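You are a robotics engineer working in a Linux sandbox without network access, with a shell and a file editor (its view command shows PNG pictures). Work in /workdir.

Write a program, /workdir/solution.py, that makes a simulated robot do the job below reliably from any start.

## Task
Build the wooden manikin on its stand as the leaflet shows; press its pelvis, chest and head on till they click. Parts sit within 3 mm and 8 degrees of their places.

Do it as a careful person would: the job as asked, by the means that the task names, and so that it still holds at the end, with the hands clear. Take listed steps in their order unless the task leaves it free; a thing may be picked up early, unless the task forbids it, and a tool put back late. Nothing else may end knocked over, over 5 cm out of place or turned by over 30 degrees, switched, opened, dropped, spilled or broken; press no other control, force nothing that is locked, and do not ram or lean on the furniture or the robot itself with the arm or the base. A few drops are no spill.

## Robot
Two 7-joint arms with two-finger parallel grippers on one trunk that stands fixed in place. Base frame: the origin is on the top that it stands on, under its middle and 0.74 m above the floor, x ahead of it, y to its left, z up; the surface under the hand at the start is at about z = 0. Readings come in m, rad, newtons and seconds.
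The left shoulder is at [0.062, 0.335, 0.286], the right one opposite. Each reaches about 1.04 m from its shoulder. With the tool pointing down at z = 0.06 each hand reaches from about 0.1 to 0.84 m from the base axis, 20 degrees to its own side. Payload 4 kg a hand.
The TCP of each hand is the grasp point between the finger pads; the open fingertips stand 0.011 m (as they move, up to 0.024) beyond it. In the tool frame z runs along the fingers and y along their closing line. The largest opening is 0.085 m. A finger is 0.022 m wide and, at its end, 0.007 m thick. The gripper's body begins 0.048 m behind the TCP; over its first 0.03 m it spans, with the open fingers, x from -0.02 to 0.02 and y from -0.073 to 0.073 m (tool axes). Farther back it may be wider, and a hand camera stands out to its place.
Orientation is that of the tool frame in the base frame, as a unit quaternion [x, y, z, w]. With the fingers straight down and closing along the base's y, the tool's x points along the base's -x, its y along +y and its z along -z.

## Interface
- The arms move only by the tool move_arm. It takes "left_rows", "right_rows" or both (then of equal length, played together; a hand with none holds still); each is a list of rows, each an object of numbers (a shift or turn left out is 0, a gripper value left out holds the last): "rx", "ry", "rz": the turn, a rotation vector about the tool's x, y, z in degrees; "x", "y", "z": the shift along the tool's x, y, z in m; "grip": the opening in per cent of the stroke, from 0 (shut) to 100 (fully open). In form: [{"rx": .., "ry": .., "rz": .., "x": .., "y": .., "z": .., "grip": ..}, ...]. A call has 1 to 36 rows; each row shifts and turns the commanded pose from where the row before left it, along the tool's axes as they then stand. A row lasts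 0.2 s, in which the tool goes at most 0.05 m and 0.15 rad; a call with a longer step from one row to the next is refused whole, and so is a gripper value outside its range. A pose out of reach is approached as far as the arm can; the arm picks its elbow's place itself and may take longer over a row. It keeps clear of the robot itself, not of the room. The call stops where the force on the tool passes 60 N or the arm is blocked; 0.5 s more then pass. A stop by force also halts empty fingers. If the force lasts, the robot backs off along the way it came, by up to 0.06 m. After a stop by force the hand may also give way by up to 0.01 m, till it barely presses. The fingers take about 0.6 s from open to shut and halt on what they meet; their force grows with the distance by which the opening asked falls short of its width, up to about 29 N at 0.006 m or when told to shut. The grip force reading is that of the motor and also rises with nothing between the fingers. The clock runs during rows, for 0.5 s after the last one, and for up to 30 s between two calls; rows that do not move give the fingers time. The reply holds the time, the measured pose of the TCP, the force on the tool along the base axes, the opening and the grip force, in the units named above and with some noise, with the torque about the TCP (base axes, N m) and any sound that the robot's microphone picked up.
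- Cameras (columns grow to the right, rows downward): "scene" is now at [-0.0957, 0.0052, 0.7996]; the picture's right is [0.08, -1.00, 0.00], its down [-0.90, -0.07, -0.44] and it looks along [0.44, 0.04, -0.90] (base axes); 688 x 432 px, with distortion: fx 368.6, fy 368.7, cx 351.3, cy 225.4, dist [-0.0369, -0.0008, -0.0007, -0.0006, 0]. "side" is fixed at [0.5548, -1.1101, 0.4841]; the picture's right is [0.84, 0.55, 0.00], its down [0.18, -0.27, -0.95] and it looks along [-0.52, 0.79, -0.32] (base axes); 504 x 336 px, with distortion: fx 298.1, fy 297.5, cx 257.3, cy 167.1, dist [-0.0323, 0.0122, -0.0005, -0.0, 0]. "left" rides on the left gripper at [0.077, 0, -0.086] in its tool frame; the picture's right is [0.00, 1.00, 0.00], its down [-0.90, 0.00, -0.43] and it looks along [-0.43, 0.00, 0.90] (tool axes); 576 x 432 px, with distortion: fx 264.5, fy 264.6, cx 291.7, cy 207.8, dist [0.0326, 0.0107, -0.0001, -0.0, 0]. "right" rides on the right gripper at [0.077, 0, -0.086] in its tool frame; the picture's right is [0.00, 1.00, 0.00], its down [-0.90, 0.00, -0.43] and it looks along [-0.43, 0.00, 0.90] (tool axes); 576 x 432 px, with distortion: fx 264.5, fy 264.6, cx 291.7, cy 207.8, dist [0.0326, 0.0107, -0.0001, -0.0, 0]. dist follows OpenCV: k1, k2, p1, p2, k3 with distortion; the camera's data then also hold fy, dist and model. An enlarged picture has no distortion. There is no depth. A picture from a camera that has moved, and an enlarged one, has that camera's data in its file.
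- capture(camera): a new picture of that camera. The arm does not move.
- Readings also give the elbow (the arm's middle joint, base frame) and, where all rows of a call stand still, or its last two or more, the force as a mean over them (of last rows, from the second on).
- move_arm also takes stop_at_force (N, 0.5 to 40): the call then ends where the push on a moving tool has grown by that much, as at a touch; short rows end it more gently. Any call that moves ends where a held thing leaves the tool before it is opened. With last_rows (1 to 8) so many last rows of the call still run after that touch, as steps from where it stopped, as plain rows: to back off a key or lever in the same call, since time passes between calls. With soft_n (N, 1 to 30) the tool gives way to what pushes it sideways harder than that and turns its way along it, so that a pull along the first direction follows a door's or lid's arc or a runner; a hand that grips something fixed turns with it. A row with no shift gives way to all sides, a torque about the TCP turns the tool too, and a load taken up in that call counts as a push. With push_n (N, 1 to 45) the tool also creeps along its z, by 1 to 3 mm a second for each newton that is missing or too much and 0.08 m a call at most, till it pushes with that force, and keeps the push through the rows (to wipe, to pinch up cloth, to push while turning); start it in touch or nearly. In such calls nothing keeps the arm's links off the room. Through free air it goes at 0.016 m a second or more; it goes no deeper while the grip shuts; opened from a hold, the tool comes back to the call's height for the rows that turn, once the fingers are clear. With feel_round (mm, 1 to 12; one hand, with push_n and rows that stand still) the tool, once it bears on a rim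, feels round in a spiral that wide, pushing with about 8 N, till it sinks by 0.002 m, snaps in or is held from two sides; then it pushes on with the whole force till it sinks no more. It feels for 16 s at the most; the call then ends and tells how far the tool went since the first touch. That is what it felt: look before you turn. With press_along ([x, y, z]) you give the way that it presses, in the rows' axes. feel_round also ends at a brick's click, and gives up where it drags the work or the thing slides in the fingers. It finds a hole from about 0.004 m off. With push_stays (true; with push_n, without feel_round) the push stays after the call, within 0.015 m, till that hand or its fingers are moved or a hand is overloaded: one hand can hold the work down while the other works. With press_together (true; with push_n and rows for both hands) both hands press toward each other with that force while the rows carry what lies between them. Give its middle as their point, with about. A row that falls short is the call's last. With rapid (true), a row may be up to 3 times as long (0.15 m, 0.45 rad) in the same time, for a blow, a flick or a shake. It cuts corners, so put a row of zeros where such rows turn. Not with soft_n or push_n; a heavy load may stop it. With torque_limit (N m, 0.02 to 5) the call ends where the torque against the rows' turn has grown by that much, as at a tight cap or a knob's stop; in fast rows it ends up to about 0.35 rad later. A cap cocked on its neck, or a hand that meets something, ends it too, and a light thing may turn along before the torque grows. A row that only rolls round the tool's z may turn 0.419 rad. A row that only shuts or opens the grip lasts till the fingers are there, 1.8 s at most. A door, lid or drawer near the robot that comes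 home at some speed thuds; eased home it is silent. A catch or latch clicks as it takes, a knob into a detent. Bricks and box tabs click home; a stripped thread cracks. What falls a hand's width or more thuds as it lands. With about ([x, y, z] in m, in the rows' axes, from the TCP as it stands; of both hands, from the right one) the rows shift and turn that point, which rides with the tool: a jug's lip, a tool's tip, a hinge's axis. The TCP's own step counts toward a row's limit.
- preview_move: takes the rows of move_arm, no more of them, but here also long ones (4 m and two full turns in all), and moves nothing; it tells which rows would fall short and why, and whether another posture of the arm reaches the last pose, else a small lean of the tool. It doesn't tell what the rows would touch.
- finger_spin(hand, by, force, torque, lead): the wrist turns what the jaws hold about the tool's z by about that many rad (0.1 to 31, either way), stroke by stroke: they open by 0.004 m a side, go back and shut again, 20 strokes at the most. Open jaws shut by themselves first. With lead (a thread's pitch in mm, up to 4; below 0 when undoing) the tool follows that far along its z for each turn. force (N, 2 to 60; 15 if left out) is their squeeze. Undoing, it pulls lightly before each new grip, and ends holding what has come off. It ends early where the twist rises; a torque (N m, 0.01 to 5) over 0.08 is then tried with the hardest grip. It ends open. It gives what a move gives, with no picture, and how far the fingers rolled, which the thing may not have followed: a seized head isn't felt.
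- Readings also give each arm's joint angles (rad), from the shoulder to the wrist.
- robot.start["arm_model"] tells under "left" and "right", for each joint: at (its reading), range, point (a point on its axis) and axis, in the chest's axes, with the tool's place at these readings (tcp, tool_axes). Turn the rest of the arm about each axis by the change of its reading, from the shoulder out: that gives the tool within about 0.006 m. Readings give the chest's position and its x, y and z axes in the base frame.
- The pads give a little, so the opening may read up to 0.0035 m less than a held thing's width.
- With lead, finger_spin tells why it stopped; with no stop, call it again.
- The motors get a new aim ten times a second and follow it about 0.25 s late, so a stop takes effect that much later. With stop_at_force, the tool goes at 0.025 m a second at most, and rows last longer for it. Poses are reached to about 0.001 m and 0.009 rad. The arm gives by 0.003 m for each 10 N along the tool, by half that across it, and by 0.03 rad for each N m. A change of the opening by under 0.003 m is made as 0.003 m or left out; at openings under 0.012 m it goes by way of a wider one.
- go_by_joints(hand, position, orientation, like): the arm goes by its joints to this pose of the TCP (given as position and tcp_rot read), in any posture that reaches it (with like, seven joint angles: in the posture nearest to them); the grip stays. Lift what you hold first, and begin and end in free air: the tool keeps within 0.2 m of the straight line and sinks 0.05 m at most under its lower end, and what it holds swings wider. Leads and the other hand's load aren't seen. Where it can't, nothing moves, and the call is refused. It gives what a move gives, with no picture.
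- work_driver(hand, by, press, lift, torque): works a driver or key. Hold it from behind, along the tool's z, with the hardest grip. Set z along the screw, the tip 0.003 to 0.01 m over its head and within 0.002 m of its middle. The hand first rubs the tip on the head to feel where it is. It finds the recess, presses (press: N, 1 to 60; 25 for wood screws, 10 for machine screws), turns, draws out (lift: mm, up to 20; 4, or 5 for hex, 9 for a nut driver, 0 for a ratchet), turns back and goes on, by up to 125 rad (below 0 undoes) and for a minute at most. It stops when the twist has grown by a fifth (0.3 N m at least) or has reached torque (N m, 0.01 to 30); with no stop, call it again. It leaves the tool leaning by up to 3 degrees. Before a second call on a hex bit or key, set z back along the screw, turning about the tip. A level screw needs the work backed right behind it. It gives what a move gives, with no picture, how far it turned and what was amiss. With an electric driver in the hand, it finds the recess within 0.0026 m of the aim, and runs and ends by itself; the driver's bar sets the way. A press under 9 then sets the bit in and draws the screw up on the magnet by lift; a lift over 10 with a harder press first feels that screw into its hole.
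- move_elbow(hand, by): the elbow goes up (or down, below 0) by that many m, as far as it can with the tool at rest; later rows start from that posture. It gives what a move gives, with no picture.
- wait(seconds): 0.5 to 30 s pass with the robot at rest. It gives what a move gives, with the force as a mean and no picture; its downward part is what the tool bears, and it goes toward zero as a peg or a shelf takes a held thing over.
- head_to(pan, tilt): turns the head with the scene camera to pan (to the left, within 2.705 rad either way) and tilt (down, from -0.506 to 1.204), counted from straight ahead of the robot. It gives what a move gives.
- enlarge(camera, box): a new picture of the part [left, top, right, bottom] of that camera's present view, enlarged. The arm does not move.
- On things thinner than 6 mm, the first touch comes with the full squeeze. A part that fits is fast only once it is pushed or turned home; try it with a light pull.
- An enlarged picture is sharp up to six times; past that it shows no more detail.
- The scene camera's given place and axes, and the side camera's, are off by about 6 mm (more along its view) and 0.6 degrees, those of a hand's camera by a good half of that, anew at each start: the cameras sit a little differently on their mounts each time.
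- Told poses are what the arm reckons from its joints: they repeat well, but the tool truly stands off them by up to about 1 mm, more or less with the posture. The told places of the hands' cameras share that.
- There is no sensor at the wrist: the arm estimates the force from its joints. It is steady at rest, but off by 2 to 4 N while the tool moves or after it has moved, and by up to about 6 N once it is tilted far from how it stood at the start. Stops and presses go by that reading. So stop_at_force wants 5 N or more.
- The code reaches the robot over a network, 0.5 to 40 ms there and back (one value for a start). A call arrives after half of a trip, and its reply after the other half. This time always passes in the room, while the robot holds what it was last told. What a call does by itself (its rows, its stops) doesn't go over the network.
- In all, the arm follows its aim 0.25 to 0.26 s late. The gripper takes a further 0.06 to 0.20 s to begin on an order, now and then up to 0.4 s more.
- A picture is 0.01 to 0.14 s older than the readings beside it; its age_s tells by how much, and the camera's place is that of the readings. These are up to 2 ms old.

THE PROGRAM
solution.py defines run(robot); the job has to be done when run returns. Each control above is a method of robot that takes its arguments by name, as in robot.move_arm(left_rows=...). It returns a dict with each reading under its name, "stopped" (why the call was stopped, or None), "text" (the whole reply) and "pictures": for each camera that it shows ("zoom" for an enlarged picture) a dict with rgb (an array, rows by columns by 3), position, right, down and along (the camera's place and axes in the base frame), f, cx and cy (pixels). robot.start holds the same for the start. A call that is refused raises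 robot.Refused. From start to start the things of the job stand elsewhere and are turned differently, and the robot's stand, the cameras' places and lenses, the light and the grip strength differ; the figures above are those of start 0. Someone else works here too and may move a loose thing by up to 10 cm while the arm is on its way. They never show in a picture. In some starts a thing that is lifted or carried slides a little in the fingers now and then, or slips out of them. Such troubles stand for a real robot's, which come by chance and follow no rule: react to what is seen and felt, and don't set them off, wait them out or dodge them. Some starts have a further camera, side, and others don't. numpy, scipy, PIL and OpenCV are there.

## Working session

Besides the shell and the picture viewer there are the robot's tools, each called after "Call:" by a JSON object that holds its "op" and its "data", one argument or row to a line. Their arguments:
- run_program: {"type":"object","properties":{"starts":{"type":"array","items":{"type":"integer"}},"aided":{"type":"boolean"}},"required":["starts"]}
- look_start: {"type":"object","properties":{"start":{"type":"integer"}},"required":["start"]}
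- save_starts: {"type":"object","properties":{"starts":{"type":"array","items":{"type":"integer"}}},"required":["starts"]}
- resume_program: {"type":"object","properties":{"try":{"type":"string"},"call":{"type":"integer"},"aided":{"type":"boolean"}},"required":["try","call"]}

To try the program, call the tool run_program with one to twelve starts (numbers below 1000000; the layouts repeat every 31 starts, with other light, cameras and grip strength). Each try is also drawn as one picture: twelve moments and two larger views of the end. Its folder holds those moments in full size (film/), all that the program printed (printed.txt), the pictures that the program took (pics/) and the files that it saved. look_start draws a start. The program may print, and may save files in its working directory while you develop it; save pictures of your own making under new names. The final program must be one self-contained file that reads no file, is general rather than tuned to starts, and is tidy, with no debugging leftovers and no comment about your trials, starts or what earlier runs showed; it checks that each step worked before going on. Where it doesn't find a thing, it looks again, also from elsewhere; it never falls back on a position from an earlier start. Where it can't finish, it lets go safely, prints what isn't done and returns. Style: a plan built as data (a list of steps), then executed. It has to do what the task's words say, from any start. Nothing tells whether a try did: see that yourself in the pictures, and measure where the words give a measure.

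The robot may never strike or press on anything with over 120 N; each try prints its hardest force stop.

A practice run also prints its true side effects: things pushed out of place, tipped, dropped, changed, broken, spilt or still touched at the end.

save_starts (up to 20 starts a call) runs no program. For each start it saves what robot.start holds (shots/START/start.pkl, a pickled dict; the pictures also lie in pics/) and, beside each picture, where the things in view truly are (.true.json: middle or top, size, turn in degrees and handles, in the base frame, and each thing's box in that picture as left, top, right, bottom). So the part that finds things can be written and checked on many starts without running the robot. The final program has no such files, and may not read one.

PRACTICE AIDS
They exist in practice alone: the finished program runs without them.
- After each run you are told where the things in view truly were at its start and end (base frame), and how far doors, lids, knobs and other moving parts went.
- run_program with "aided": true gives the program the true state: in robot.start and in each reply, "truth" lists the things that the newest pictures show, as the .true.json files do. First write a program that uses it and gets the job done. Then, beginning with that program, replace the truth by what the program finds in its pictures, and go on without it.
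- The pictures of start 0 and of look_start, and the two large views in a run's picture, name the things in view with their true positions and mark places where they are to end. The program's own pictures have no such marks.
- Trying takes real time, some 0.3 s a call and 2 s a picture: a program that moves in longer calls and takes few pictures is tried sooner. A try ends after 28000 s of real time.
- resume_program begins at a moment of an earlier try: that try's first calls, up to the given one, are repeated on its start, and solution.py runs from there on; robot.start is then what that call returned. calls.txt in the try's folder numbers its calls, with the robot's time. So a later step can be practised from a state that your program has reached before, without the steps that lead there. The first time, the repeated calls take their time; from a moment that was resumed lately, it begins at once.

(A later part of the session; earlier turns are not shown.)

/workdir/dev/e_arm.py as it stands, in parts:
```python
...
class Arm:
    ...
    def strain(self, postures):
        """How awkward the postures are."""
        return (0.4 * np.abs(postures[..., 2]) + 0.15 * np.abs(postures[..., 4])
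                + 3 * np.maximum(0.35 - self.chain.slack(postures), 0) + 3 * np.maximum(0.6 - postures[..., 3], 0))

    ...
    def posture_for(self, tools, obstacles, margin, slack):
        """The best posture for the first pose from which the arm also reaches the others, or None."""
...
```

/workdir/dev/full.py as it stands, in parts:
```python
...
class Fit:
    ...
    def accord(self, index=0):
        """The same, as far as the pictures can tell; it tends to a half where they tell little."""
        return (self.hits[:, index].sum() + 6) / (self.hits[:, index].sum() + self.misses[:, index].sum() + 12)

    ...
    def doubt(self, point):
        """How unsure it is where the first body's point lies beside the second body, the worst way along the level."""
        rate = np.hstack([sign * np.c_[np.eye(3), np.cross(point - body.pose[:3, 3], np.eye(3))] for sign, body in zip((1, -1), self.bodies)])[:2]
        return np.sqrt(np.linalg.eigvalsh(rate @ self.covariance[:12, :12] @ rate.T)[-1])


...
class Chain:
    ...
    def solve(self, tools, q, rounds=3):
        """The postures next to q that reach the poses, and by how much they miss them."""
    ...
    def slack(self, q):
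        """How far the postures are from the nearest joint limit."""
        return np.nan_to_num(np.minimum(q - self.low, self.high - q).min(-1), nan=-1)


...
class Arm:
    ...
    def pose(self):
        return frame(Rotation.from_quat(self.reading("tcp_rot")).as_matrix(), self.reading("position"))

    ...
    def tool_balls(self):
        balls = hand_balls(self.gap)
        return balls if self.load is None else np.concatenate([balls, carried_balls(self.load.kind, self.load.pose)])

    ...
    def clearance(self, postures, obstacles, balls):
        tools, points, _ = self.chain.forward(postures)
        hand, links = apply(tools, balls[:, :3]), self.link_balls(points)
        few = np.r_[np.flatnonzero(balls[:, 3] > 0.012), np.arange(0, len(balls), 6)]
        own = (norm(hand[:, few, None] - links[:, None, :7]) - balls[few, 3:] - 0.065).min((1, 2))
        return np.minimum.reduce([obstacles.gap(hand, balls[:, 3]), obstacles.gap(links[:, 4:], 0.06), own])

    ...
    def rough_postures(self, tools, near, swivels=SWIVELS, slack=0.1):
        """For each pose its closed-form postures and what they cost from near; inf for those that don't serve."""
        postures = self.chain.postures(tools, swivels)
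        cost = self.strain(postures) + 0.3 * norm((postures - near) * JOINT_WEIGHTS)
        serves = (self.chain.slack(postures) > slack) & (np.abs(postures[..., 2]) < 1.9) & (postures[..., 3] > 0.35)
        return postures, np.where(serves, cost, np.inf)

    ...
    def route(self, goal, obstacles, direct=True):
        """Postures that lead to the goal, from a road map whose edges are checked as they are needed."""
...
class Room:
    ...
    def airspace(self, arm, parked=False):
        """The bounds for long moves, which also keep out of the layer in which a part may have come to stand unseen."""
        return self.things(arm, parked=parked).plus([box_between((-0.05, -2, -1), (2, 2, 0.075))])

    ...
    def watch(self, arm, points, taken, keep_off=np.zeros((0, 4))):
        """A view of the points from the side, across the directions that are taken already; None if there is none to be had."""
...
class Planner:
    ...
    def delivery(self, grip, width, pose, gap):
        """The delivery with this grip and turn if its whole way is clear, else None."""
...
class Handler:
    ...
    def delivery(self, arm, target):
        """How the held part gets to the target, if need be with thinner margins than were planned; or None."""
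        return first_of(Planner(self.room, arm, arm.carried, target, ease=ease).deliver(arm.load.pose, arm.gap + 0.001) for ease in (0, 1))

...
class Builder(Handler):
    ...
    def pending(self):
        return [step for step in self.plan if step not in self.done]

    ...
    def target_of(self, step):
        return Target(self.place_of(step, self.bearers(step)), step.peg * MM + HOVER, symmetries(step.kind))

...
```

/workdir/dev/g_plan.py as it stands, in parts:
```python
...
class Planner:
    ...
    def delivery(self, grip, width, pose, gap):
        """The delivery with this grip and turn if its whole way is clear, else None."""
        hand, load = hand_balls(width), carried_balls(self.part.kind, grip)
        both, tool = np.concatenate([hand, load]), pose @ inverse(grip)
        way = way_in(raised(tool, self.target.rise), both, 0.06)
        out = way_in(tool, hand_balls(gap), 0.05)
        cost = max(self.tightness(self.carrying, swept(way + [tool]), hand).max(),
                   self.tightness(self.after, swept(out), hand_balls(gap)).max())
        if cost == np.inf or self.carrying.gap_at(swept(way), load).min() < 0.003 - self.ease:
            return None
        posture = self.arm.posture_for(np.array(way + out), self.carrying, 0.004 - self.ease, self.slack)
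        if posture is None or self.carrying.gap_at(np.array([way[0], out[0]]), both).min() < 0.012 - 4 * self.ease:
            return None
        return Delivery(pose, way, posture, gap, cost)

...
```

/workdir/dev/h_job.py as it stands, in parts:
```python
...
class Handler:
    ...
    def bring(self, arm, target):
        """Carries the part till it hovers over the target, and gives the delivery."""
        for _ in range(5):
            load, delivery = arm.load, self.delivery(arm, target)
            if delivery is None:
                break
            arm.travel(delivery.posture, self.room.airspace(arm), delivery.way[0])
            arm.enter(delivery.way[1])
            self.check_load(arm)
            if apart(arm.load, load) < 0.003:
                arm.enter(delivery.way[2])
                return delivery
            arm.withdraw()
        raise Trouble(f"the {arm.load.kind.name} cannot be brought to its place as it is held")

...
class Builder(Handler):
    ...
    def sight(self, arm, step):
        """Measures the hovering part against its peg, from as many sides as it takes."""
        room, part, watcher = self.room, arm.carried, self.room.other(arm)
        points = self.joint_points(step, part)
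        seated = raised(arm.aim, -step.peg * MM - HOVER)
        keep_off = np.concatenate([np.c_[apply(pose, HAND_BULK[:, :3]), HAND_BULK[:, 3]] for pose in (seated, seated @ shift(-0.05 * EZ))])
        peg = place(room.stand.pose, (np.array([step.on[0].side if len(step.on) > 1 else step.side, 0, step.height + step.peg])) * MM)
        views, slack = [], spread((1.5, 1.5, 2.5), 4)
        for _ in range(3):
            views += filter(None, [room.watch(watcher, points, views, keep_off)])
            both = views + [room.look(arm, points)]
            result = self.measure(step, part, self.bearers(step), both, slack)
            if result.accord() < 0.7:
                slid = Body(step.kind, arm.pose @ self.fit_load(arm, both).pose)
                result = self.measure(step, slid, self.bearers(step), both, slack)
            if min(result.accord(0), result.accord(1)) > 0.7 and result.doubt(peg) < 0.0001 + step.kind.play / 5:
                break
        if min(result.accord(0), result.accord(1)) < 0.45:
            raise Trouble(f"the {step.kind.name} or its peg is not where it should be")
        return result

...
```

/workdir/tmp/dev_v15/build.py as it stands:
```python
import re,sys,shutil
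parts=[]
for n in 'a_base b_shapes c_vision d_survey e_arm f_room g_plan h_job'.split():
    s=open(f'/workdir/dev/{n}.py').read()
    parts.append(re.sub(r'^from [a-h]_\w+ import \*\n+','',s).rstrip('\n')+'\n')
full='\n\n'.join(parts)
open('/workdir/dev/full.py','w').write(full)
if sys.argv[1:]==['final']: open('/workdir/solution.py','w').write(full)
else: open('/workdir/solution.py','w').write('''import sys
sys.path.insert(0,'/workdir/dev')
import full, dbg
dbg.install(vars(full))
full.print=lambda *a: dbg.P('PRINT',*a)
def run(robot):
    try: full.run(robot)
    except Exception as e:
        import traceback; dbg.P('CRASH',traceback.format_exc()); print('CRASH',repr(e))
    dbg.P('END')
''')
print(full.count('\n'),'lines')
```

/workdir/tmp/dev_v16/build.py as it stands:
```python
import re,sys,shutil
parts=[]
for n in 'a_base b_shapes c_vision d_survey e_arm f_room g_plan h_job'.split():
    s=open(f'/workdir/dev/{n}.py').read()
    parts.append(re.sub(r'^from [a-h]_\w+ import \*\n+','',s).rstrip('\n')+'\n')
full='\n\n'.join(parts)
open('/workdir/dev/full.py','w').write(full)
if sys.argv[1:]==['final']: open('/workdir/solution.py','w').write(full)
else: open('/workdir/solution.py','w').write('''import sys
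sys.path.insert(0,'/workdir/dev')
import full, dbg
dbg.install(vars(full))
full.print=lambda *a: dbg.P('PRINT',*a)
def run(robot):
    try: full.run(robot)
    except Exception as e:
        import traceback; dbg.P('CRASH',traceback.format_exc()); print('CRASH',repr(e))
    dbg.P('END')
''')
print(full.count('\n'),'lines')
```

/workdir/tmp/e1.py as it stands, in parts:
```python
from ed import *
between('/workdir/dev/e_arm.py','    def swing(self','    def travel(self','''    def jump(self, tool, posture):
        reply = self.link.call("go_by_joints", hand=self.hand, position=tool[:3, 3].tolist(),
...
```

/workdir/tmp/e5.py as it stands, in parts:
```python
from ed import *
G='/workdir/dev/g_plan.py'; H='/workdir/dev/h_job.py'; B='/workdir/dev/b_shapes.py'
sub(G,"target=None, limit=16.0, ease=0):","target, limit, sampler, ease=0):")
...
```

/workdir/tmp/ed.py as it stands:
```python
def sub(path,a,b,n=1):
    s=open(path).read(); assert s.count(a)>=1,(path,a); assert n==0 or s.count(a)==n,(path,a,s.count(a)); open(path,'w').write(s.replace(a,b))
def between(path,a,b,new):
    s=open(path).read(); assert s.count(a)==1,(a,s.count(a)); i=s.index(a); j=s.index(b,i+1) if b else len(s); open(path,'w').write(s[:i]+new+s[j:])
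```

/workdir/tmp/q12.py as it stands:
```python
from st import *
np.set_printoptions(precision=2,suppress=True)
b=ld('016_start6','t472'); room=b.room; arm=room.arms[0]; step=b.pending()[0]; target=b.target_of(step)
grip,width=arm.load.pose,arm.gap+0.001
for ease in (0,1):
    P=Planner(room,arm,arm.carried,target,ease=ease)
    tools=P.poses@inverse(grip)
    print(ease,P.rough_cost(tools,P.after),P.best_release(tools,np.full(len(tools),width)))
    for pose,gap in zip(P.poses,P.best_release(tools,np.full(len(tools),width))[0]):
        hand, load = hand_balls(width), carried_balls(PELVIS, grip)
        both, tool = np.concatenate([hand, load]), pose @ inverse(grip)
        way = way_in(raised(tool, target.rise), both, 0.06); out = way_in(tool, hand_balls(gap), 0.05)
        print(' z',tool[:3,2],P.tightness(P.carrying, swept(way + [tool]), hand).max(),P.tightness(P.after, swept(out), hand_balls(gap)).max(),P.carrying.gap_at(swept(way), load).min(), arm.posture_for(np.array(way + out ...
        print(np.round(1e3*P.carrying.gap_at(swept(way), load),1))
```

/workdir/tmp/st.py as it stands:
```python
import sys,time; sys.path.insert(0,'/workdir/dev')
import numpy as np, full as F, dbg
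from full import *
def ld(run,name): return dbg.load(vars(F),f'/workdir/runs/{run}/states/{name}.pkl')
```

```bash
cd /workdir/tmp; cat >> q12.py <<'EOF'
tools=np.array(way+out); print(tools[:,:3,3]); obstacles=P.carrying
postures, cost = (found[0] for found in arm.rough_postures(tools[:1], READY, slack=0.05))
for index in np.argsort(cost)[:9]:
    if np.isfinite(cost[index]):
        first = arm.chain.solve(tools[0], postures[index])[0]
        solved, miss = arm.chain.solve(tools, np.tile(first, (len(tools), 1)), 5)
        print(cost[index],first,miss.max(),arm.chain.slack(solved).min(),solved[:,3].min(),arm.clearance(solved, obstacles, HAND_BODY)*1e3)
print(room.unseen,room.stand.pose[:3,3])
b=ld('016_start6','t660'); room=b.room; arm=room.arms[1]; step=b.pending()[0]; target=b.target_of(step)
d=b.delivery(arm,target); print('from',arm.joints,arm.pose[:3,3],arm.pose[:3,2],'to',d.posture,d.way[0][:3,3],d.way[0][:3,2],room.arms[0].joints)
obs=room.airspace(arm); print(arm.clearance(np.array([arm.joints,d.posture]),obs,arm.tool_balls()))
print((1e3*arm.clearance(np.linspace(arm.joints,d.posture,40),obs,arm.tool_balls())).round())
for i in range(6):
    t=time.time()
    try: print(np.array(arm.route(d.posture,obs)))
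    except NoWay as e: print(e)
    print(time.time()-t)
EOF
python q12.py | tail -n +15
```

```text
 [0.3  0.14 0.19]
 [0.26 0.14 0.17]]
1.0787474468648068 [ 0.15  0.87 -0.34  1.4  -0.22  1.88 -0.48] 5.3924041757058536e-12 0.15743525376173495 1.4007274995905974 [30.   27.63 16.24 10.53  0.54 -0.28]
1.0922587733180547 [ 0.34  0.84  0.    1.41 -0.33  1.94 -0.29] 4.753760707488928e-12 0.10451786734062996 1.4101760265049241 [30.   27.63 16.28 10.57  0.58 -0.24]
1.151123797394801 [-0.    0.95 -0.66  1.39 -0.09  1.85 -0.68] 5.849990490975525e-12 0.188651604280327 1.3930228932346538 [30.   27.63 16.2  10.5   0.51 -0.32]
1.2976995642719729 [-0.11  1.06 -0.94  1.39  0.03  1.85 -0.88] 5.938441608569728e-12 0.1968220914831822 1.3876336667157785 [30.   27.63 16.17 10.47  0.48 -0.34]
1.5350401276099754 [-0.18  1.19 -1.19  1.38  0.16  1.86 -1.08] 5.543106604624592e-12 0.18200434035737056 1.3843416714055423 [30.   27.63 16.15 10.45  0.46 -0.36]
1.8815939894345621 [ 0.34  0.84  0.    1.41  2.81 -1.94  2.85] 4.7446677539796355e-12 0.10414106124993894 1.4094834087327814 [30.   27.63 16.47 10.73  0.74 -0.07]
1.9577112595119122 [ 0.15  0.87 -0.34  1.4   2.92 -1.88  2.66] 5.382214420236397e-12 0.11305980581761998 1.4002822483694914 [30.   27.63 16.51 10.77  0.78 -0.03]
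2.630814407459187 [-0.18  1.19 -1.19  1.38 -2.98 -1.86  2.06] 5.545145872909484e-12 0.0707451176529772 1.3847013540379531 [30.   27.63 16.6  10.85  0.86  0.05]
[(array([[ 0.94, -0.08,  0.33,  0.63],
       [ 0.07,  1.  ,  0.03,  0.08],
       [-0.33,  0.  ,  0.94,  0.1 ],
       [ 0.  ,  0.  ,  0.  ,  1.  ]]), array([0.1 , 0.23, 0.15]))] [0.25 0.14 0.01]
from [ 0.66  0.63 -0.03  1.57 -0.09  1.05  0.89] [ 0.41 -0.01  0.13] [-0.14  0.   -0.99] to [2.49 1.09 0.92 1.65 0.67 1.18 0.94] [0.17 0.14 0.26] [ 0.99 -0.   -0.11] [-1.   -0.06  0.18  1.61  0.02  1.4   1.55]
[0.03 0.03]
[ 26.  20.  14.   8.   3.  -2.  -6. -10. -13. -16. -18. -19. -20. -20. -20. -19. -17. -16. -20. -19. -16. -20. -19. -17. -21. -38. -54. -71. -84. -81. -71. -62. -49. -37. -27. -14.  -0.  10.  22.
  30.]
the right arm has no free way
4.337879657745361
the right arm has no free way
4.235552549362183
the right arm has no free way
4.382518291473389
the right arm has no free way
4.500411748886108
the right arm has no free way
4.2894275188446045
the right arm has no free way
4.279613971710205
```

```bash
cd /workdir/tmp; cat > e6.py <<'EOF'
from ed import *
G='/workdir/dev/g_plan.py'; E='/workdir/dev/e_arm.py'
sub(G,"self.arm.posture_for(np.array(way + out), self.carrying, 0.004 - self.ease, self.slack)","self.arm.posture_for(np.array(way + out), self.carrying, 0.008 - 5 * self.ease, self.slack)")
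sub(E,"0.15 * np.abs(postures[..., 4])\n","0.15 * np.abs(postures[..., 4]) + 4 * np.maximum(postures[..., 0] - 1.6, 0)\n")
EOF
python e6.py; python ../dev/build.py; grep -H -B3 -A3 NOVIEW ../runs/016_start{6,9,10}/log.txt | cut -c9-230; cat w1.py
```

```text
2239 lines
016_start6/log.txt-  262 c340    thread right put on the right shin 
016_start6/log.txt-  262 c340     sight right put on the right shin
016_start6/log.txt-  266 c343      fit33 measure shin d[-1.  -0.9 -0.2] r[1.1 0.2 0. ] 42-5/50,17-0/17 a0.86 | foot d[-0.9  0.4 -0.2] r[-0.5 -0.5 -0. ] 103-5/113,109-0/110 a0.95 doubt 0.397
016_start6/log.txt:  274 c343      NOVIEW left
016_start6/log.txt-  277 c344      fit34 measure shin d[-1.  -0.8 -0.1] r[ 1.   0.1 -0.2] 43-4/50,17-0/17 a0.87 | foot d[-0.8  0.4 -0.2] r[-0.5 -0.6  0.1] 103-5/113,108-0/110 a0.95 doubt 0.394
016_start6/log.txt-  283 c347      fit35 measure shin d[-1.4  0.5 -0.2] r[ 0.3 -0.4  0.8] 53-7/68,48-0/48,15-0/15 a0.90 | foot d[-1.1  1.3 -0.1] r[-0.3 -0.4 -0.3] 105-3/113,117-0/118,109-0/110 a0.97 doubt 0.161
016_start6/log.txt-  284 c347     settle right  0.0008

016_start6/log.txt-  301 c383      fit41 fit_load thigh d[0. 0. 0.] r[ 0.1 -0.1 -0. ] 131-2/143 a0.94 
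016_start6/log.txt-  302 c384    thread left put on the left thigh 
016_start6/log.txt-  302 c384     sight left put on the left thigh
016_start6/log.txt:  311 c384      NOVIEW right
016_start6/log.txt-  314 c385      fit42 measure thigh d[ 0.3 -0.4  0.1] r[ 0.3  0.1 -0.1] 71-2/85 a0.91 | shin d[-0.4  0.5 -0. ] r[-0.  -0.2  0. ] 83-1/84 a0.93 doubt 0.993
016_start6/log.txt:  322 c385      NOVIEW right
016_start6/log.txt-  325 c386      fit43 measure thigh d[ 0.2 -0.2  0.2] r[-0.1 -0.3  0.9] 72-4/87 a0.89 | shin d[-0.4  0.4  0.1] r[-0.1 -0.2  0. ] 82-2/85 a0.92 doubt 0.983
016_start6/log.txt-  336 c391      fit44 measure thigh d[ 0.1 -0.2  0.2] r[-0.2 -0.3 -1.2] 145-4/150,77-2/89 a0.95 | shin d[-0.5  0.2  0.1] r[ 0.  -0.1 -0.1] 128-5/133,84-0/86 a0.95 doubt 0.159
016_start6/log.txt-  336 c391     settle left  0.0008

016_start9/log.txt-  118 c103    thread left put on the left foot 
016_start9/log.txt-  118 c103     sight left put on the left foot
016_start9/log.txt-  121 c107      fit4 measure foot d[ 0.5  0.1 -0.9] r[0.1 0.4 0.7] 74-2/83,81-3/84 a0.94 | stand d[-0.1  0.1  1. ] r[-0.   0.1  0. ] 111-6/125,77-0/78 a0.94 doubt 0.183
016_start9/log.txt:  131 c107      NOVIEW right
016_start9/log.txt-  133 c108      fit5 measure foot d[ 0.6  0.2 -0.9] r[-0.   0.4  0.6] 74-2/83,80-3/84 a0.94 | stand d[-0.1  0.1  0.9] r[-0.   0.1  0. ] 110-6/124,77-0/78 a0.94 doubt 0.185
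016_start9/log.txt-  145 c114      fit6 measure foot d[ 0.6  0.  -1. ] r[-0.4  0.2  0.5] 75-2/83,90-4/95,82-1/84 a0.95 | stand d[ 0.  -0.1  0.9] r[ 0.   0.1 -0.1] 108-6/122,104-3/109,77-0/78 a0.95 doubt 0.096
016_start9/log.txt-  145 c114     settle left  0.0003

016_start9/log.txt-  298 c372    thread right put on the right thigh 
016_start9/log.txt-  298 c372     sight right put on the right thigh
016_start9/log.txt-  300 c375      fit44 measure thigh d[0.6 0.2 1.4] r[0.6 0.2 0.2] 63-1/82,26-0/37 a0.93 | shin d[-0.   0.8 -0. ] r[-0. -0.  0.] 50-12/64,43-0/44 a0.85 doubt 0.676
016_start9/log.txt:  309 c375      NOVIEW left
016_start9/log.txt-  312 c376      fit45 measure thigh d[0.5 0.1 1.4] r[0.7 0.2 0.3] 63-1/82,29-0/40 a0.93 | shin d[-0.   0.7 -0.1] r[-0.  -0.1  0. ] 50-13/65,43-0/44 a0.84 doubt 0.678
016_start9/log.txt-  318 c380      fit46 measure thigh d[0.4 0.1 1.6] r[-0.1  0.3  1.1] 63-0/78,105-0/109,28-0/34 a0.97 | shin d[-0.2  0.7  0. ] r[ 0.  -0.1 -0.1] 51-13/66,158-4/162,43-0/43 a0.92 doubt 0.156
016_start9/log.txt-  318 c380     settle right  0.0008

016_start9/log.txt-  388 c486     sight left put on the waist
016_start9/log.txt-  393 c490      fit61 measure waist d[ 0.6  0.3 -1.5] r[ 0.  -1.6 -0.7] 13-0/42,55-0/57 a0.93 | pelvis d[-0.7  0.9  0.6] r[-0.3 -0.3 -0.3] 157-1/158,99-4/104 a0.96 doubt 0.381
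016_start9/log.txt-  395 c493      fit62 measure waist d[ 1.  -0.1 -1.7] r[-0.7 -1.3  0.2] 13-0/42,40-0/68,53-0/54 a0.95 | pelvis d[-0.3  0.6  0.6] r[-0.2 -0.1 -0.2] 157-1/158,145-0/145,101-2/104 a0.98 doubt 0.271
016_start9/log.txt:  402 c493      NOVIEW right
016_start9/log.txt-  405 c494      fit63 measure waist d[ 0.9 -0.1 -1.7] r[-0.6 -1.3  0.1] 13-0/42,40-0/68,53-0/54 a0.95 | pelvis d[-0.3  0.6  0.6] r[-0.2 -0.1 -0.2] 157-1/158,145-0/145,100-3/104 a0.98 doubt 0.270
016_start9/log.txt-  405 c494     settle left  0.0004
016_start9/log.txt-  407 c500     settled in 1 miss [-0.   -0.16 -0.44] rot [0.05 0.25 0.08] exact [249.99 144.02 246.9 ]

016_start10/log.txt-  575 c728      fit91 fit_load head d[-0.1  0.1  0.2] r[-0.2  0.1 -0.2] 79-19/98 a0.77 
016_start10/log.txt-  576 c729    thread left put on the head 
016_start10/log.txt-  576 c729     sight left put on the head
016_start10/log.txt:  584 c729      NOVIEW right
016_start10/log.txt-  586 c730      fit92 measure head d[-0.   0.2  0.1] r[ 0.2  0.1 -0.2] 80-18/98 a0.78 | chest d[0.1 0.3 0.1] r[-0.   0.3 -0.2] 188-0/191 a0.97 doubt 0.950
016_start10/log.txt-  591 c734      fit93 measure head d[-0.  -0.  -0.1] r[-0.7 -0.1 -1.1] 27-0/27,79-18/97 a0.82 | chest d[0.1 0.4 0.2] r[ 0.   0.2 -0.2] 157-1/296,189-0/194 a0.98 doubt 0.312
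016_start10/log.txt:  597 c734      NOVIEW right
016_start10/log.txt-  600 c735      fit94 measure head d[-0.  -0.1 -0.1] r[-0.6 -0.2 -1. ] 27-0/27,77-20/97 a0.81 | chest d[0.1 0.4 0.2] r[ 0.   0.2 -0.2] 157-1/296,189-0/192 a0.98 doubt 0.312
016_start10/log.txt-  600 c735     settle left  0.0008
016_start10/log.txt-  605 c747     settled in 4 miss [-0.19 -0.2  -0.35] rot [ 0.08  0.08 -0.04] exact [254.12 422.02 305.64]
from p1 import *
from h_job import *
def setarm(room,arm,q,gap=None):
    t=arm.chain.forward(q)[0]; s=room.link.state
    s[arm.hand+'_joint angles']=q; s[arm.hand+'_position']=t[:3,3]; s[arm.hand+'_tcp_rot']=Rotation.from_matrix(t[:3,:3]).as_quat(); arm.aim=t
    if gap is not None: s[arm.hand+'_finger_gap']=gap
def fake(room):
    def call(control,**k):
        if control=='go_by_joints':
            arm=room.arms[k['hand']=='right']; setarm(room,arm,np.array(k['like'])); room.n+=1
            return {'stopped':None}
    room.link.call=call; room.n=0
    room.look=lambda arm,points=None,box=None: type('V',(),{'pose':arm.pose@arm.mount})
if __name__=='__main__':
  for s in map(int,sys.argv[1:]):
    room=getroom(s); fake(room); plan=make_plan(); B=Builder(room,plan)
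    for step in plan:
        if not isinstance(step,Put): continue
        for a in room.arms: setarm(room,a,HOME,0.085); a.load=None
        T=B.target_of(step); parts=[p for p in room.loose if p.kind is step.kind]
        g=best_grasp(room,parts,T)
        room.loose.remove(g.part if g else parts[0])
        if g:
            arm=g.arm; arm.load=Body(step.kind,g.grip)
            d=Planner(room,arm,g.part,T).deliver(g.grip,g.width)
            if d:
                q=arm.chain.solve(d.way[-1],d.posture,8)[0]; setarm(room,arm,q,g.width); arm.trail=d.way[:2]
                part=arm.carried; points=B.joint_points(step,part)
                keep_off = np.concatenate([np.c_[apply(pose, HAND_BULK[:, :3]), HAND_BULK[:, 3]] for pose in (raised(arm.aim,-step.peg*MM), raised(arm.aim, -step.peg * MM) @ shift(-0.05 * EZ))])
                views=[]; o=[]
                for i in range(2):
                    t=time.time(); n=room.n
                    v=room.watch(room.other(arm),points,views,keep_off)
                    if v:
                        views.append(v); e=v.pose[:3,3]-points.mean(0)
                        o.append('d%.2f az%.0f el%.0f %dsw %.1fs'%(norm(e),np.degrees(np.arctan2(e[1],e[0])),np.degrees(np.arcsin(e[2]/norm(e))),room.n-n,time.time()-t))
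                    else: o.append('NONE %.1fs'%(time.time()-t))
                print(s,step,arm.hand,arm.pose[:3,2].round(1),o,flush=True)
        b=Body(step.kind,T.pose); B.placed[step]=b; room.built.append(b)
```

```bash
cd /workdir/tmp; cat > e7.py <<'EOF'
from ed import *
H='/workdir/dev/h_job.py'
sub(H,'''        for _ in range(3):
            views += filter(None, [room.watch(watcher''','''        for _ in range(5):
            views += filter(None, [room.watch(watcher''')
sub(H,'''            if min(result.accord(0), result.accord(1)) > 0.7 and result.doubt(peg) < 0.0001 + step.kind.play / 5:
''','''            if len(views) == 3 or min(result.accord(0), result.accord(1)) > 0.7 and result.doubt(peg) < 0.0001 + step.kind.play / 5:
''')
EOF
python e7.py; cd ..; python dev/build.py
```

```text
2239 lines
```

Call:
{"op": "run_program", "data": {
  "starts": [10,11,13,1,4,14]
}}

```text
start 10: the program ran to its end; ended at 1372 s after 960 calls; force stops 0; side effects: none; picture: runs/020_start10/film.png
truly, at the start (base frame, m): manikin foot middle [0.392, 0.505, 0.016], turned -151.0 degrees; manikin shin middle [0.427, 0.394, 0.036], turned -151.0 degrees; manikin thigh middle [0.319, 0.689, 0.05], turned 129.0 degrees; manikin foot middle [0.405, 0.577, 0.016], turned -147.0 degrees; manikin shin middle [0.335, 0.422, 0.036], turned -163.0 degrees; manikin thigh middle [0.331, 0.357, 0.011], turned -60.0 degrees; manikin waist middle [0.17, 0.621, 0.009], turned 9.0 degrees; manikin upper arm middle [0.263, 0.793, 0.008], turned 34.0 degrees; manikin forearm middle [0.263, 0.228, 0.052], turned -90.0 degrees; manikin upper arm middle [0.397, 0.147, 0.008], turned 87.0 degrees; manikin forearm middle [0.262, 0.158, 0.052], turned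 -90.0 degrees; manikin pelvis middle [0.174, 0.554, 0.015], turned -154.0 degrees; manikin chest middle [0.394, 0.269, 0.017], turned -53.0 degrees; manikin head middle [0.152, 0.705, 0.014], turned -176.0 degrees; top rail middle [0.288, -0.075, 0.007], turned 0.0 degrees; window mount middle [0.37, -0.23, 0.053], turned -90.0 degrees
truly, at the end (base frame, m): manikin foot middle [0.24, 0.457, 0.026], turned -90.0 degrees; manikin shin middle [0.25, 0.423, 0.067], turned -135.0 degrees; manikin thigh middle [0.25, 0.423, 0.128], turned -117.0 degrees; manikin foot middle [0.24, 0.423, 0.026], turned -89.0 degrees; manikin shin middle [0.25, 0.457, 0.067], turned -69.0 degrees; manikin thigh middle [0.25, 0.457, 0.128], turned 116.0 degrees; manikin waist middle [0.249, 0.44, 0.198], turned 91.0 degrees; manikin upper arm middle [0.25, 0.505, 0.245], turned 90.0 degrees; manikin forearm middle [0.25, 0.345, 0.281], turned -89.0 degrees; manikin upper arm middle [0.25, 0.375, 0.245], turned -90.0 degrees; manikin forearm middle [0.25, 0.536, 0.281], turned -89.0 degrees; manikin pelvis middle [0.25, 0.44, 0.188], turned -90.0 degrees; manikin chest middle [0.25, 0.44, 0.243], turned -90.0 degrees; manikin head middle [0.25, 0.44, 0.289], turned 64.0 degrees; peg board middle [0.283, 0.63, 0.021], turned -90.0 degrees; frame side middle [0.297, -0.475, 0.051], turned 0.0 degrees

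start 11: the program ran to its end; ended at 1901 s after 977 calls; force stops 0; side effects: none; picture: runs/020_start11/film.png
truly, at the start (base frame, m): manikin foot middle [0.394, 0.199, 0.016], turned -26.0 degrees; manikin shin middle [0.423, -0.149, 0.036], turned -176.0 degrees; manikin thigh middle [0.176, 0.313, 0.036], turned -177.0 degrees; manikin foot middle [0.404, 0.006, 0.016], turned 22.0 degrees; manikin shin middle [0.145, -0.077, 0.036], turned 106.0 degrees; manikin thigh middle [0.273, -0.379, 0.05], turned -79.0 degrees; manikin waist middle [0.144, 0.165, 0.009], turned -59.0 degrees; manikin upper arm middle [0.252, 0.313, 0.008], turned -23.0 degrees; manikin forearm middle [0.246, -0.266, 0.052], turned -111.0 degrees; manikin upper arm middle [0.147, -0.344, 0.015], turned -80.0 degrees; manikin forearm middle [0.22, -0.331, 0.052], turned -111.0 degrees; manikin pelvis middle [0.116, 0.206, 0.013], turned -42.0 degrees; manikin chest middle [0.122, -0.192, 0.017], turned 33.0 degrees; manikin head middle [0.421, -0.068, 0.014], turned 55.0 degrees; peg board middle [0.283, 0.18, 0.021], turned -90.0 degrees; manikin leaflet middle [0.595, -0.058, 0.133], turned -87.0 degrees
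truly, at the end (base frame, m): manikin foot middle [0.241, 0.008, 0.026], turned -90.0 degrees; manikin shin middle [0.25, -0.027, 0.067], turned -87.0 degrees; manikin thigh middle [0.25, -0.027, 0.128], turned 143.0 degrees; manikin foot middle [0.241, -0.027, 0.026], turned -89.0 degrees; manikin shin middle [0.25, 0.007, 0.067], turned 123.0 degrees; manikin thigh middle [0.25, 0.007, 0.128], turned 23.0 degrees; manikin waist middle [0.25, -0.01, 0.198], turned -96.0 degrees; manikin upper arm middle [0.25, -0.075, 0.245], turned -90.0 degrees; manikin forearm middle [0.246, -0.266, 0.052], turned -111.0 degrees; manikin upper arm middle [0.127, -0.36, 0.008], turned -79.0 degrees; manikin forearm middle [0.405, -0.039, 0.038], turned -94.0 degrees; manikin pelvis middle [0.25, -0.01, 0.188], turned -90.0 degrees; manikin chest middle [0.25, -0.01, 0.243], turned -90.0 degrees; manikin head middle [0.25, -0.01, 0.289], turned 49.0 degrees; acrylic pane middle [0.33, -0.68, 0.053], turned -90.0 degrees; window mount middle [0.37, -0.68, 0.053], turned -90.0 degrees

start 13: the program ran to its end; ended at 2340 s after 1195 calls; force stops 0; side effects: none; picture: runs/020_start13/film.png
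truly, at the start (base frame, m): manikin foot middle [0.119, -0.005, 0.016], turned 7.0 degrees; manikin shin middle [0.42, 0.159, 0.036], turned 172.0 degrees; manikin thigh middle [0.439, 0.029, 0.036], turned -87.0 degrees; manikin foot middle [0.114, -0.114, 0.016], turned -66.0 degrees; manikin shin middle [0.388, -0.236, 0.036], turned -161.0 degrees; manikin thigh middle [0.438, 0.106, 0.036], turned 60.0 degrees; manikin waist middle [0.154, 0.287, 0.009], turned 31.0 degrees; manikin upper arm middle [0.365, -0.035, 0.008], turned -87.0 degrees; manikin forearm middle [0.285, -0.25, 0.052], turned -97.0 degrees; manikin upper arm middle [0.176, -0.32, 0.011], turned 83.0 degrees; manikin forearm middle [0.276, -0.319, 0.052], turned -97.0 degrees; manikin pelvis middle [0.109, 0.033, 0.013], turned -10.0 degrees; manikin chest middle [0.138, -0.195, 0.017], turned -93.0 degrees; manikin head middle [0.343, 0.329, 0.014], turned -161.0 degrees; manikin leaflet middle [0.578, -0.018, 0.133], turned -87.0 degrees; top rail middle [0.288, -0.525, 0.007], turned 0.0 degrees
truly, at the end (base frame, m): manikin foot middle [0.241, 0.007, 0.026], turned -90.0 degrees; manikin shin middle [0.25, -0.027, 0.067], turned -72.0 degrees; manikin thigh middle [0.25, 0.007, 0.128], turned -126.0 degrees; manikin foot middle [0.24, -0.027, 0.026], turned -90.0 degrees; manikin shin middle [0.25, 0.007, 0.067], turned -23.0 degrees; manikin thigh middle [0.25, -0.027, 0.128], turned 121.0 degrees; manikin waist middle [0.25, -0.01, 0.198], turned 115.0 degrees; manikin upper arm middle [0.25, -0.075, 0.245], turned -90.0 degrees; manikin forearm middle [0.286, -0.244, 0.052], turned -99.0 degrees; manikin upper arm middle [0.18, 0.544, -0.283], turned -88.0 degrees; manikin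 forearm middle [0.37, -0.077, 0.038], turned -164.0 degrees; manikin pelvis middle [0.25, -0.01, 0.188], turned -91.0 degrees; manikin chest middle [0.25, -0.01, 0.243], turned 90.0 degrees; manikin head middle [0.25, -0.01, 0.289], turned 32.0 degrees; acrylic pane middle [0.33, -0.68, 0.053], turned -90.0 degrees; window mount middle [0.37, -0.68, 0.053], turned -90.0 degrees

start 1: the program ran to its end; ended at 1448 s after 1028 calls; force stops 0; side effects: none; picture: runs/020_start1/film.png
truly, at the start (base frame, m): manikin foot middle [0.163, 0.123, 0.016], turned -94.0 degrees; manikin shin middle [0.174, 0.264, 0.036], turned 56.0 degrees; manikin thigh middle [0.213, 0.222, 0.05], turned 73.0 degrees; manikin foot middle [0.168, -0.261, 0.016], turned -32.0 degrees; manikin shin middle [0.121, 0.199, 0.036], turned -40.0 degrees; manikin thigh middle [0.435, -0.176, 0.036], turned 158.0 degrees; manikin waist middle [0.427, 0.192, 0.009], turned -45.0 degrees; manikin upper arm middle [0.409, 0.337, 0.008], turned 9.0 degrees; manikin forearm middle [0.281, -0.153, 0.052], turned -90.0 degrees; manikin upper arm middle [0.158, -0.15, 0.008], turned -42.0 degrees; manikin forearm middle [0.281, -0.223, 0.052], turned -90.0 degrees; manikin pelvis middle [0.14, -0.027, 0.013], turned 6.0 degrees; manikin chest middle [0.417, -0.27, 0.017], turned -128.0 degrees; manikin head middle [0.438, 0.059, 0.014], turned 89.0 degrees; manikin leaflet middle [0.584, 0.053, 0.133], turned -87.0 degrees; peg board middle [0.283, -0.15, 0.021], turned -90.0 degrees
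truly, at the end (base frame, m): manikin foot middle [0.24, 0.057, 0.026], turned -89.0 degrees; manikin shin middle [0.25, 0.057, 0.067], turned 166.0 degrees; manikin thigh middle [0.25, 0.057, 0.128], turned 55.0 degrees; manikin foot middle [0.24, 0.023, 0.026], turned -90.0 degrees; manikin shin middle [0.25, 0.023, 0.067], turned -75.0 degrees; manikin thigh middle [0.25, 0.023, 0.128], turned -91.0 degrees; manikin waist middle [0.25, 0.04, 0.198], turned 18.0 degrees; manikin upper arm middle [0.25, -0.025, 0.245], turned -90.0 degrees; manikin forearm middle [0.249, 0.136, 0.281], turned -90.0 degrees; manikin upper arm middle [0.25, 0.105, 0.245], turned 90.0 degrees; manikin forearm middle [0.25, -0.055, 0.281], turned -89.0 degrees; manikin pelvis middle [0.25, 0.04, 0.188], turned -90.0 degrees; manikin chest middle [0.25, 0.04, 0.243], turned -90.0 degrees; manikin head middle [0.25, 0.04, 0.289], turned 27.0 degrees; acrylic pane middle [0.33, -0.63, 0.053], turned -90.0 degrees; frame base middle [0.235, -0.65, 0.073], turned -90.0 degrees

start 4: the program ran to its end; ended at 1468 s after 938 calls; force stops 0; side effects: none; picture: runs/020_start4/film.png
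truly, at the start (base frame, m): manikin foot middle [0.16, 0.02, 0.016], turned -153.0 degrees; manikin shin middle [0.127, -0.038, 0.036], turned -107.0 degrees; manikin thigh middle [0.234, 0.293, 0.05], turned -178.0 degrees; manikin foot middle [0.246, -0.206, 0.016], turned 113.0 degrees; manikin shin middle [0.413, -0.024, 0.036], turned 36.0 degrees; manikin thigh middle [0.406, 0.263, 0.036], turned 113.0 degrees; manikin waist middle [0.293, 0.376, 0.023], turned 55.0 degrees; manikin upper arm middle [0.132, 0.17, 0.008], turned -154.0 degrees; manikin forearm middle [0.281, -0.053, 0.052], turned -90.0 degrees; manikin upper arm middle [0.203, -0.115, 0.022], turned -105.0 degrees; manikin forearm middle [0.281, -0.123, 0.052], turned -90.0 degrees; manikin pelvis middle [0.142, 0.453, 0.013], turned 137.0 degrees; manikin chest middle [0.433, 0.166, 0.017], turned -59.0 degrees; manikin head middle [0.389, 0.369, 0.014], turned -61.0 degrees; manikin leaflet middle [0.577, 0.177, 0.133], turned -85.0 degrees; peg board middle [0.283, -0.05, 0.021], turned -90.0 degrees
truly, at the end (base frame, m): manikin foot middle [0.241, 0.157, 0.026], turned -90.0 degrees; manikin shin middle [0.25, 0.157, 0.067], turned 27.0 degrees; manikin thigh middle [0.25, 0.157, 0.128], turned -15.0 degrees; manikin foot middle [0.24, 0.123, 0.026], turned -90.0 degrees; manikin shin middle [0.25, 0.123, 0.067], turned 19.0 degrees; manikin thigh middle [0.25, 0.123, 0.128], turned 96.0 degrees; manikin waist middle [0.25, 0.139, 0.198], turned -18.0 degrees; manikin upper arm middle [0.25, 0.075, 0.245], turned -90.0 degrees; manikin forearm middle [0.25, 0.235, 0.281], turned -89.0 degrees; manikin upper arm middle [0.25, 0.205, 0.245], turned 90.0 degrees; manikin forearm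 middle [0.251, 0.044, 0.281], turned -92.0 degrees; manikin pelvis middle [0.25, 0.14, 0.188], turned -89.0 degrees; manikin chest middle [0.25, 0.14, 0.243], turned -90.0 degrees; manikin head middle [0.25, 0.14, 0.289], turned -180.0 degrees; frame side middle [0.297, -0.71, 0.051], turned 0.0 degrees; frame side middle [0.297, -0.775, 0.051], turned 0.0 degrees

start 14: the program ran to its end; ended at 1408 s after 966 calls; force stops 0; side effects: none; picture: runs/020_start14/film.png
truly, at the start (base frame, m): manikin foot middle [0.155, 0.833, 0.016], turned -62.0 degrees; manikin shin middle [0.348, 0.548, 0.036], turned 55.0 degrees; manikin thigh middle [0.375, 0.599, 0.036], turned 100.0 degrees; manikin foot middle [0.168, 0.271, 0.016], turned 158.0 degrees; manikin shin middle [0.424, 0.373, 0.036], turned 117.0 degrees; manikin upper arm middle [0.296, 0.733, 0.022], turned -33.0 degrees; manikin forearm middle [0.281, 0.347, 0.052], turned -90.0 degrees; manikin upper arm middle [0.355, 0.253, 0.021], turned -109.0 degrees; manikin forearm middle [0.281, 0.277, 0.052], turned -90.0 degrees; manikin pelvis middle [0.236, 0.882, 0.013], turned 91.0 degrees; manikin chest middle [0.416, 0.494, 0.017], turned -70.0 degrees; manikin head middle [0.418, 0.674, 0.014], turned 110.0 degrees; top rail middle [0.288, 0.025, 0.007], turned 0.0 degrees; window mount middle [0.37, -0.13, 0.053], turned -90.0 degrees; ball and cone sketch middle [0.41, -0.13, 0.053], turned -90.0 degrees; acrylic pane middle [0.33, -0.13, 0.053], turned -90.0 degrees
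truly, at the end (base frame, m): manikin foot middle [0.241, 0.523, 0.026], turned -90.0 degrees; manikin shin middle [0.25, 0.557, 0.067], turned 104.0 degrees; manikin thigh middle [0.25, 0.557, 0.128], turned 155.0 degrees; manikin foot middle [0.24, 0.557, 0.026], turned -90.0 degrees; manikin shin middle [0.25, 0.523, 0.067], turned 90.0 degrees; manikin thigh middle [0.25, 0.523, 0.128], turned -123.0 degrees; manikin waist middle [0.25, 0.54, 0.198], turned -162.0 degrees; manikin upper arm middle [0.25, 0.605, 0.245], turned 90.0 degrees; manikin forearm middle [0.25, 0.636, 0.281], turned -90.0 degrees; manikin upper arm middle [0.25, 0.475, 0.245], turned -90.0 degrees; manikin forearm middle [0.25, 0.444, 0.281], turned -89.0 degrees; manikin pelvis middle [0.25, 0.54, 0.188], turned -89.0 degrees; manikin chest middle [0.25, 0.54, 0.243], turned 90.0 degrees; manikin head middle [0.25, 0.54, 0.289], turned -179.0 degrees; peg board middle [0.283, 0.73, 0.021], turned -90.0 degrees; manikin stand middle [0.25, 0.54, 0.086], turned -90.0 degrees
```

```bash
cd /workdir; for s in 10 1 4 14 11 13; do echo == $s; grep "PRINT\|CRASH\|NOVIEW\|SLID\|ALT\|REFUSED\|reopen\|Traceback" runs/020_start$s/log.txt | cut -c1-170; done
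```

```text
== 10
  427 c494       > REFUSED go_by_joints go_by_joints was refused: it found no way there; nothing moved {'hand': '', 'position': array([0.46, 0.46, 0.21]), 'orientation': 
  429 c497       > REFUSED go_by_joints go_by_joints was refused: it found no way there; nothing moved {'hand': '', 'position': array([0.48, 0.29, 0.22]), 'orientation': 
  792 c960  PRINT The manikin is built.
== 1
  114 c85   PRINT Trouble at 'put on the left foot': the left hand was stopped: stopped in row 7 (left hand): the held thing left the tool; the commanded pose is now the 
  164 c125  PRINT Trouble at 'put on the left foot': the foot does not lie as it seemed to.
  605 c756      NOVIEW right
  616 c757      NOVIEW right
  626 c758      NOVIEW right
  710 c861    SLID upper arm [-0.07  0.07  0.97] [-6.03  0.14  0.13]
  826 c1028 PRINT The manikin is built.
== 4
  153 c116      NOVIEW right
  287 c331  PRINT Trouble at 'put on the right shin': the right hand falls short of its goal.
  458 c544     SLID waist [ 0.08 -1.6  -0.1 ] [ 0.22 -0.83  0.22]
  784 c938  PRINT The manikin is built.
== 14
  271 c311      fit38 fit_load ALT3/27 thigh d[ 2.6 -0.4  0.8] r[-0.8 14.3 -0.4] 12-4/43 a0.64 
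  429 c553  PRINT Trouble at 'put on the chest': the left arm was stopped on its way: stopped (left hand): the held thing left the tool; the commanded pose is now the mea
  548 c647      NOVIEW right
  782 c966  PRINT The manikin is built.
== 11
  181 c202    SLID shin [ 1.56  0.07 -0.49] [-0.34  1.31  0.03]
  463 c603     fit82 fit_load ALT4/27 head d[-0.2  0.1  2.6] r[ 0.8 18.7 -0.2] 40-4/79 a0.82 
  592 c711  PRINT Trouble at 'put on the right upper arm': the fingers did not close on the upper arm.
  816 c773  PRINT Trouble at 'put on the right upper arm': no hand can take the upper arm.
  995 c838  PRINT Trouble at 'put on the right upper arm': no hand can take the upper arm.
 1101 c871  PRINT Trouble at 'put on the right upper arm': no hand can take the upper arm.
 1227 c904  PRINT Trouble at 'put on the right upper arm': no hand can take the upper arm.
 1362 c940  PRINT Trouble at 'put on the right upper arm': no hand can take the upper arm.
 1499 c975  PRINT Trouble at 'put on the right upper arm': no hand can take the upper arm.
 1509 c977  PRINT Not done: put on the right upper arm; put on the left forearm; put on the right forearm; look the figure over; take the hands away.
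== 13
  175 c157     SLID foot [ 0.02  0.88 -0.36] [-0.53 -4.85 -2.08]
  273 c292      NOVIEW left
  441 c514    SLID waist [-1.61 -0.45  0.11] [-0.36  0.75  0.09]
  610 c709      NOVIEW right
  621 c710      NOVIEW right
  633 c711      NOVIEW right
  644 c712      NOVIEW right
  668 c731      NOVIEW right
  686 c738        > REFUSED go_by_joints go_by_joints was refused: it found no way there; nothing moved {'hand': '', 'position': array([ 0.1 , -0.05,  0.32]), 'orientatio
  687 c740        > REFUSED go_by_joints go_by_joints was refused: it found no way there; nothing moved {'hand': '', 'position': array([ 0.1 , -0.05,  0.32]), 'orientatio
  688 c743        > REFUSED go_by_joints go_by_joints was refused: it found no way there; nothing moved {'hand': '', 'position': array([ 0.1 , -0.05,  0.32]), 'orientatio
  690 c746        > REFUSED go_by_joints go_by_joints was refused: it found no way there; nothing moved {'hand': '', 'position': array([ 0.1 , -0.05,  0.32]), 'orientatio
  784 c793  PRINT Trouble at 'put on the right upper arm': the fingers did not close on the upper arm.
  883 c844  PRINT Trouble at 'put on the right upper arm': the fingers did not close on the upper arm.
 1087 c950  PRINT Trouble at 'put on the right upper arm': the fingers did not close on the upper arm.
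 1163 c997  PRINT Trouble at 'put on the right upper arm': the fingers did not close on the upper arm.
 1269 c1066 PRINT Trouble at 'put on the right upper arm': no upper arm is to be seen.
 1367 c1130 PRINT Trouble at 'put on the right upper arm': no upper arm is to be seen.
 1471 c1193 PRINT Trouble at 'put on the right upper arm': no upper arm is to be seen.
 1479 c1195 PRINT Not done: put on the right upper arm; put on the left forearm; put on the right forearm; look the figure over; take the hands away.
```

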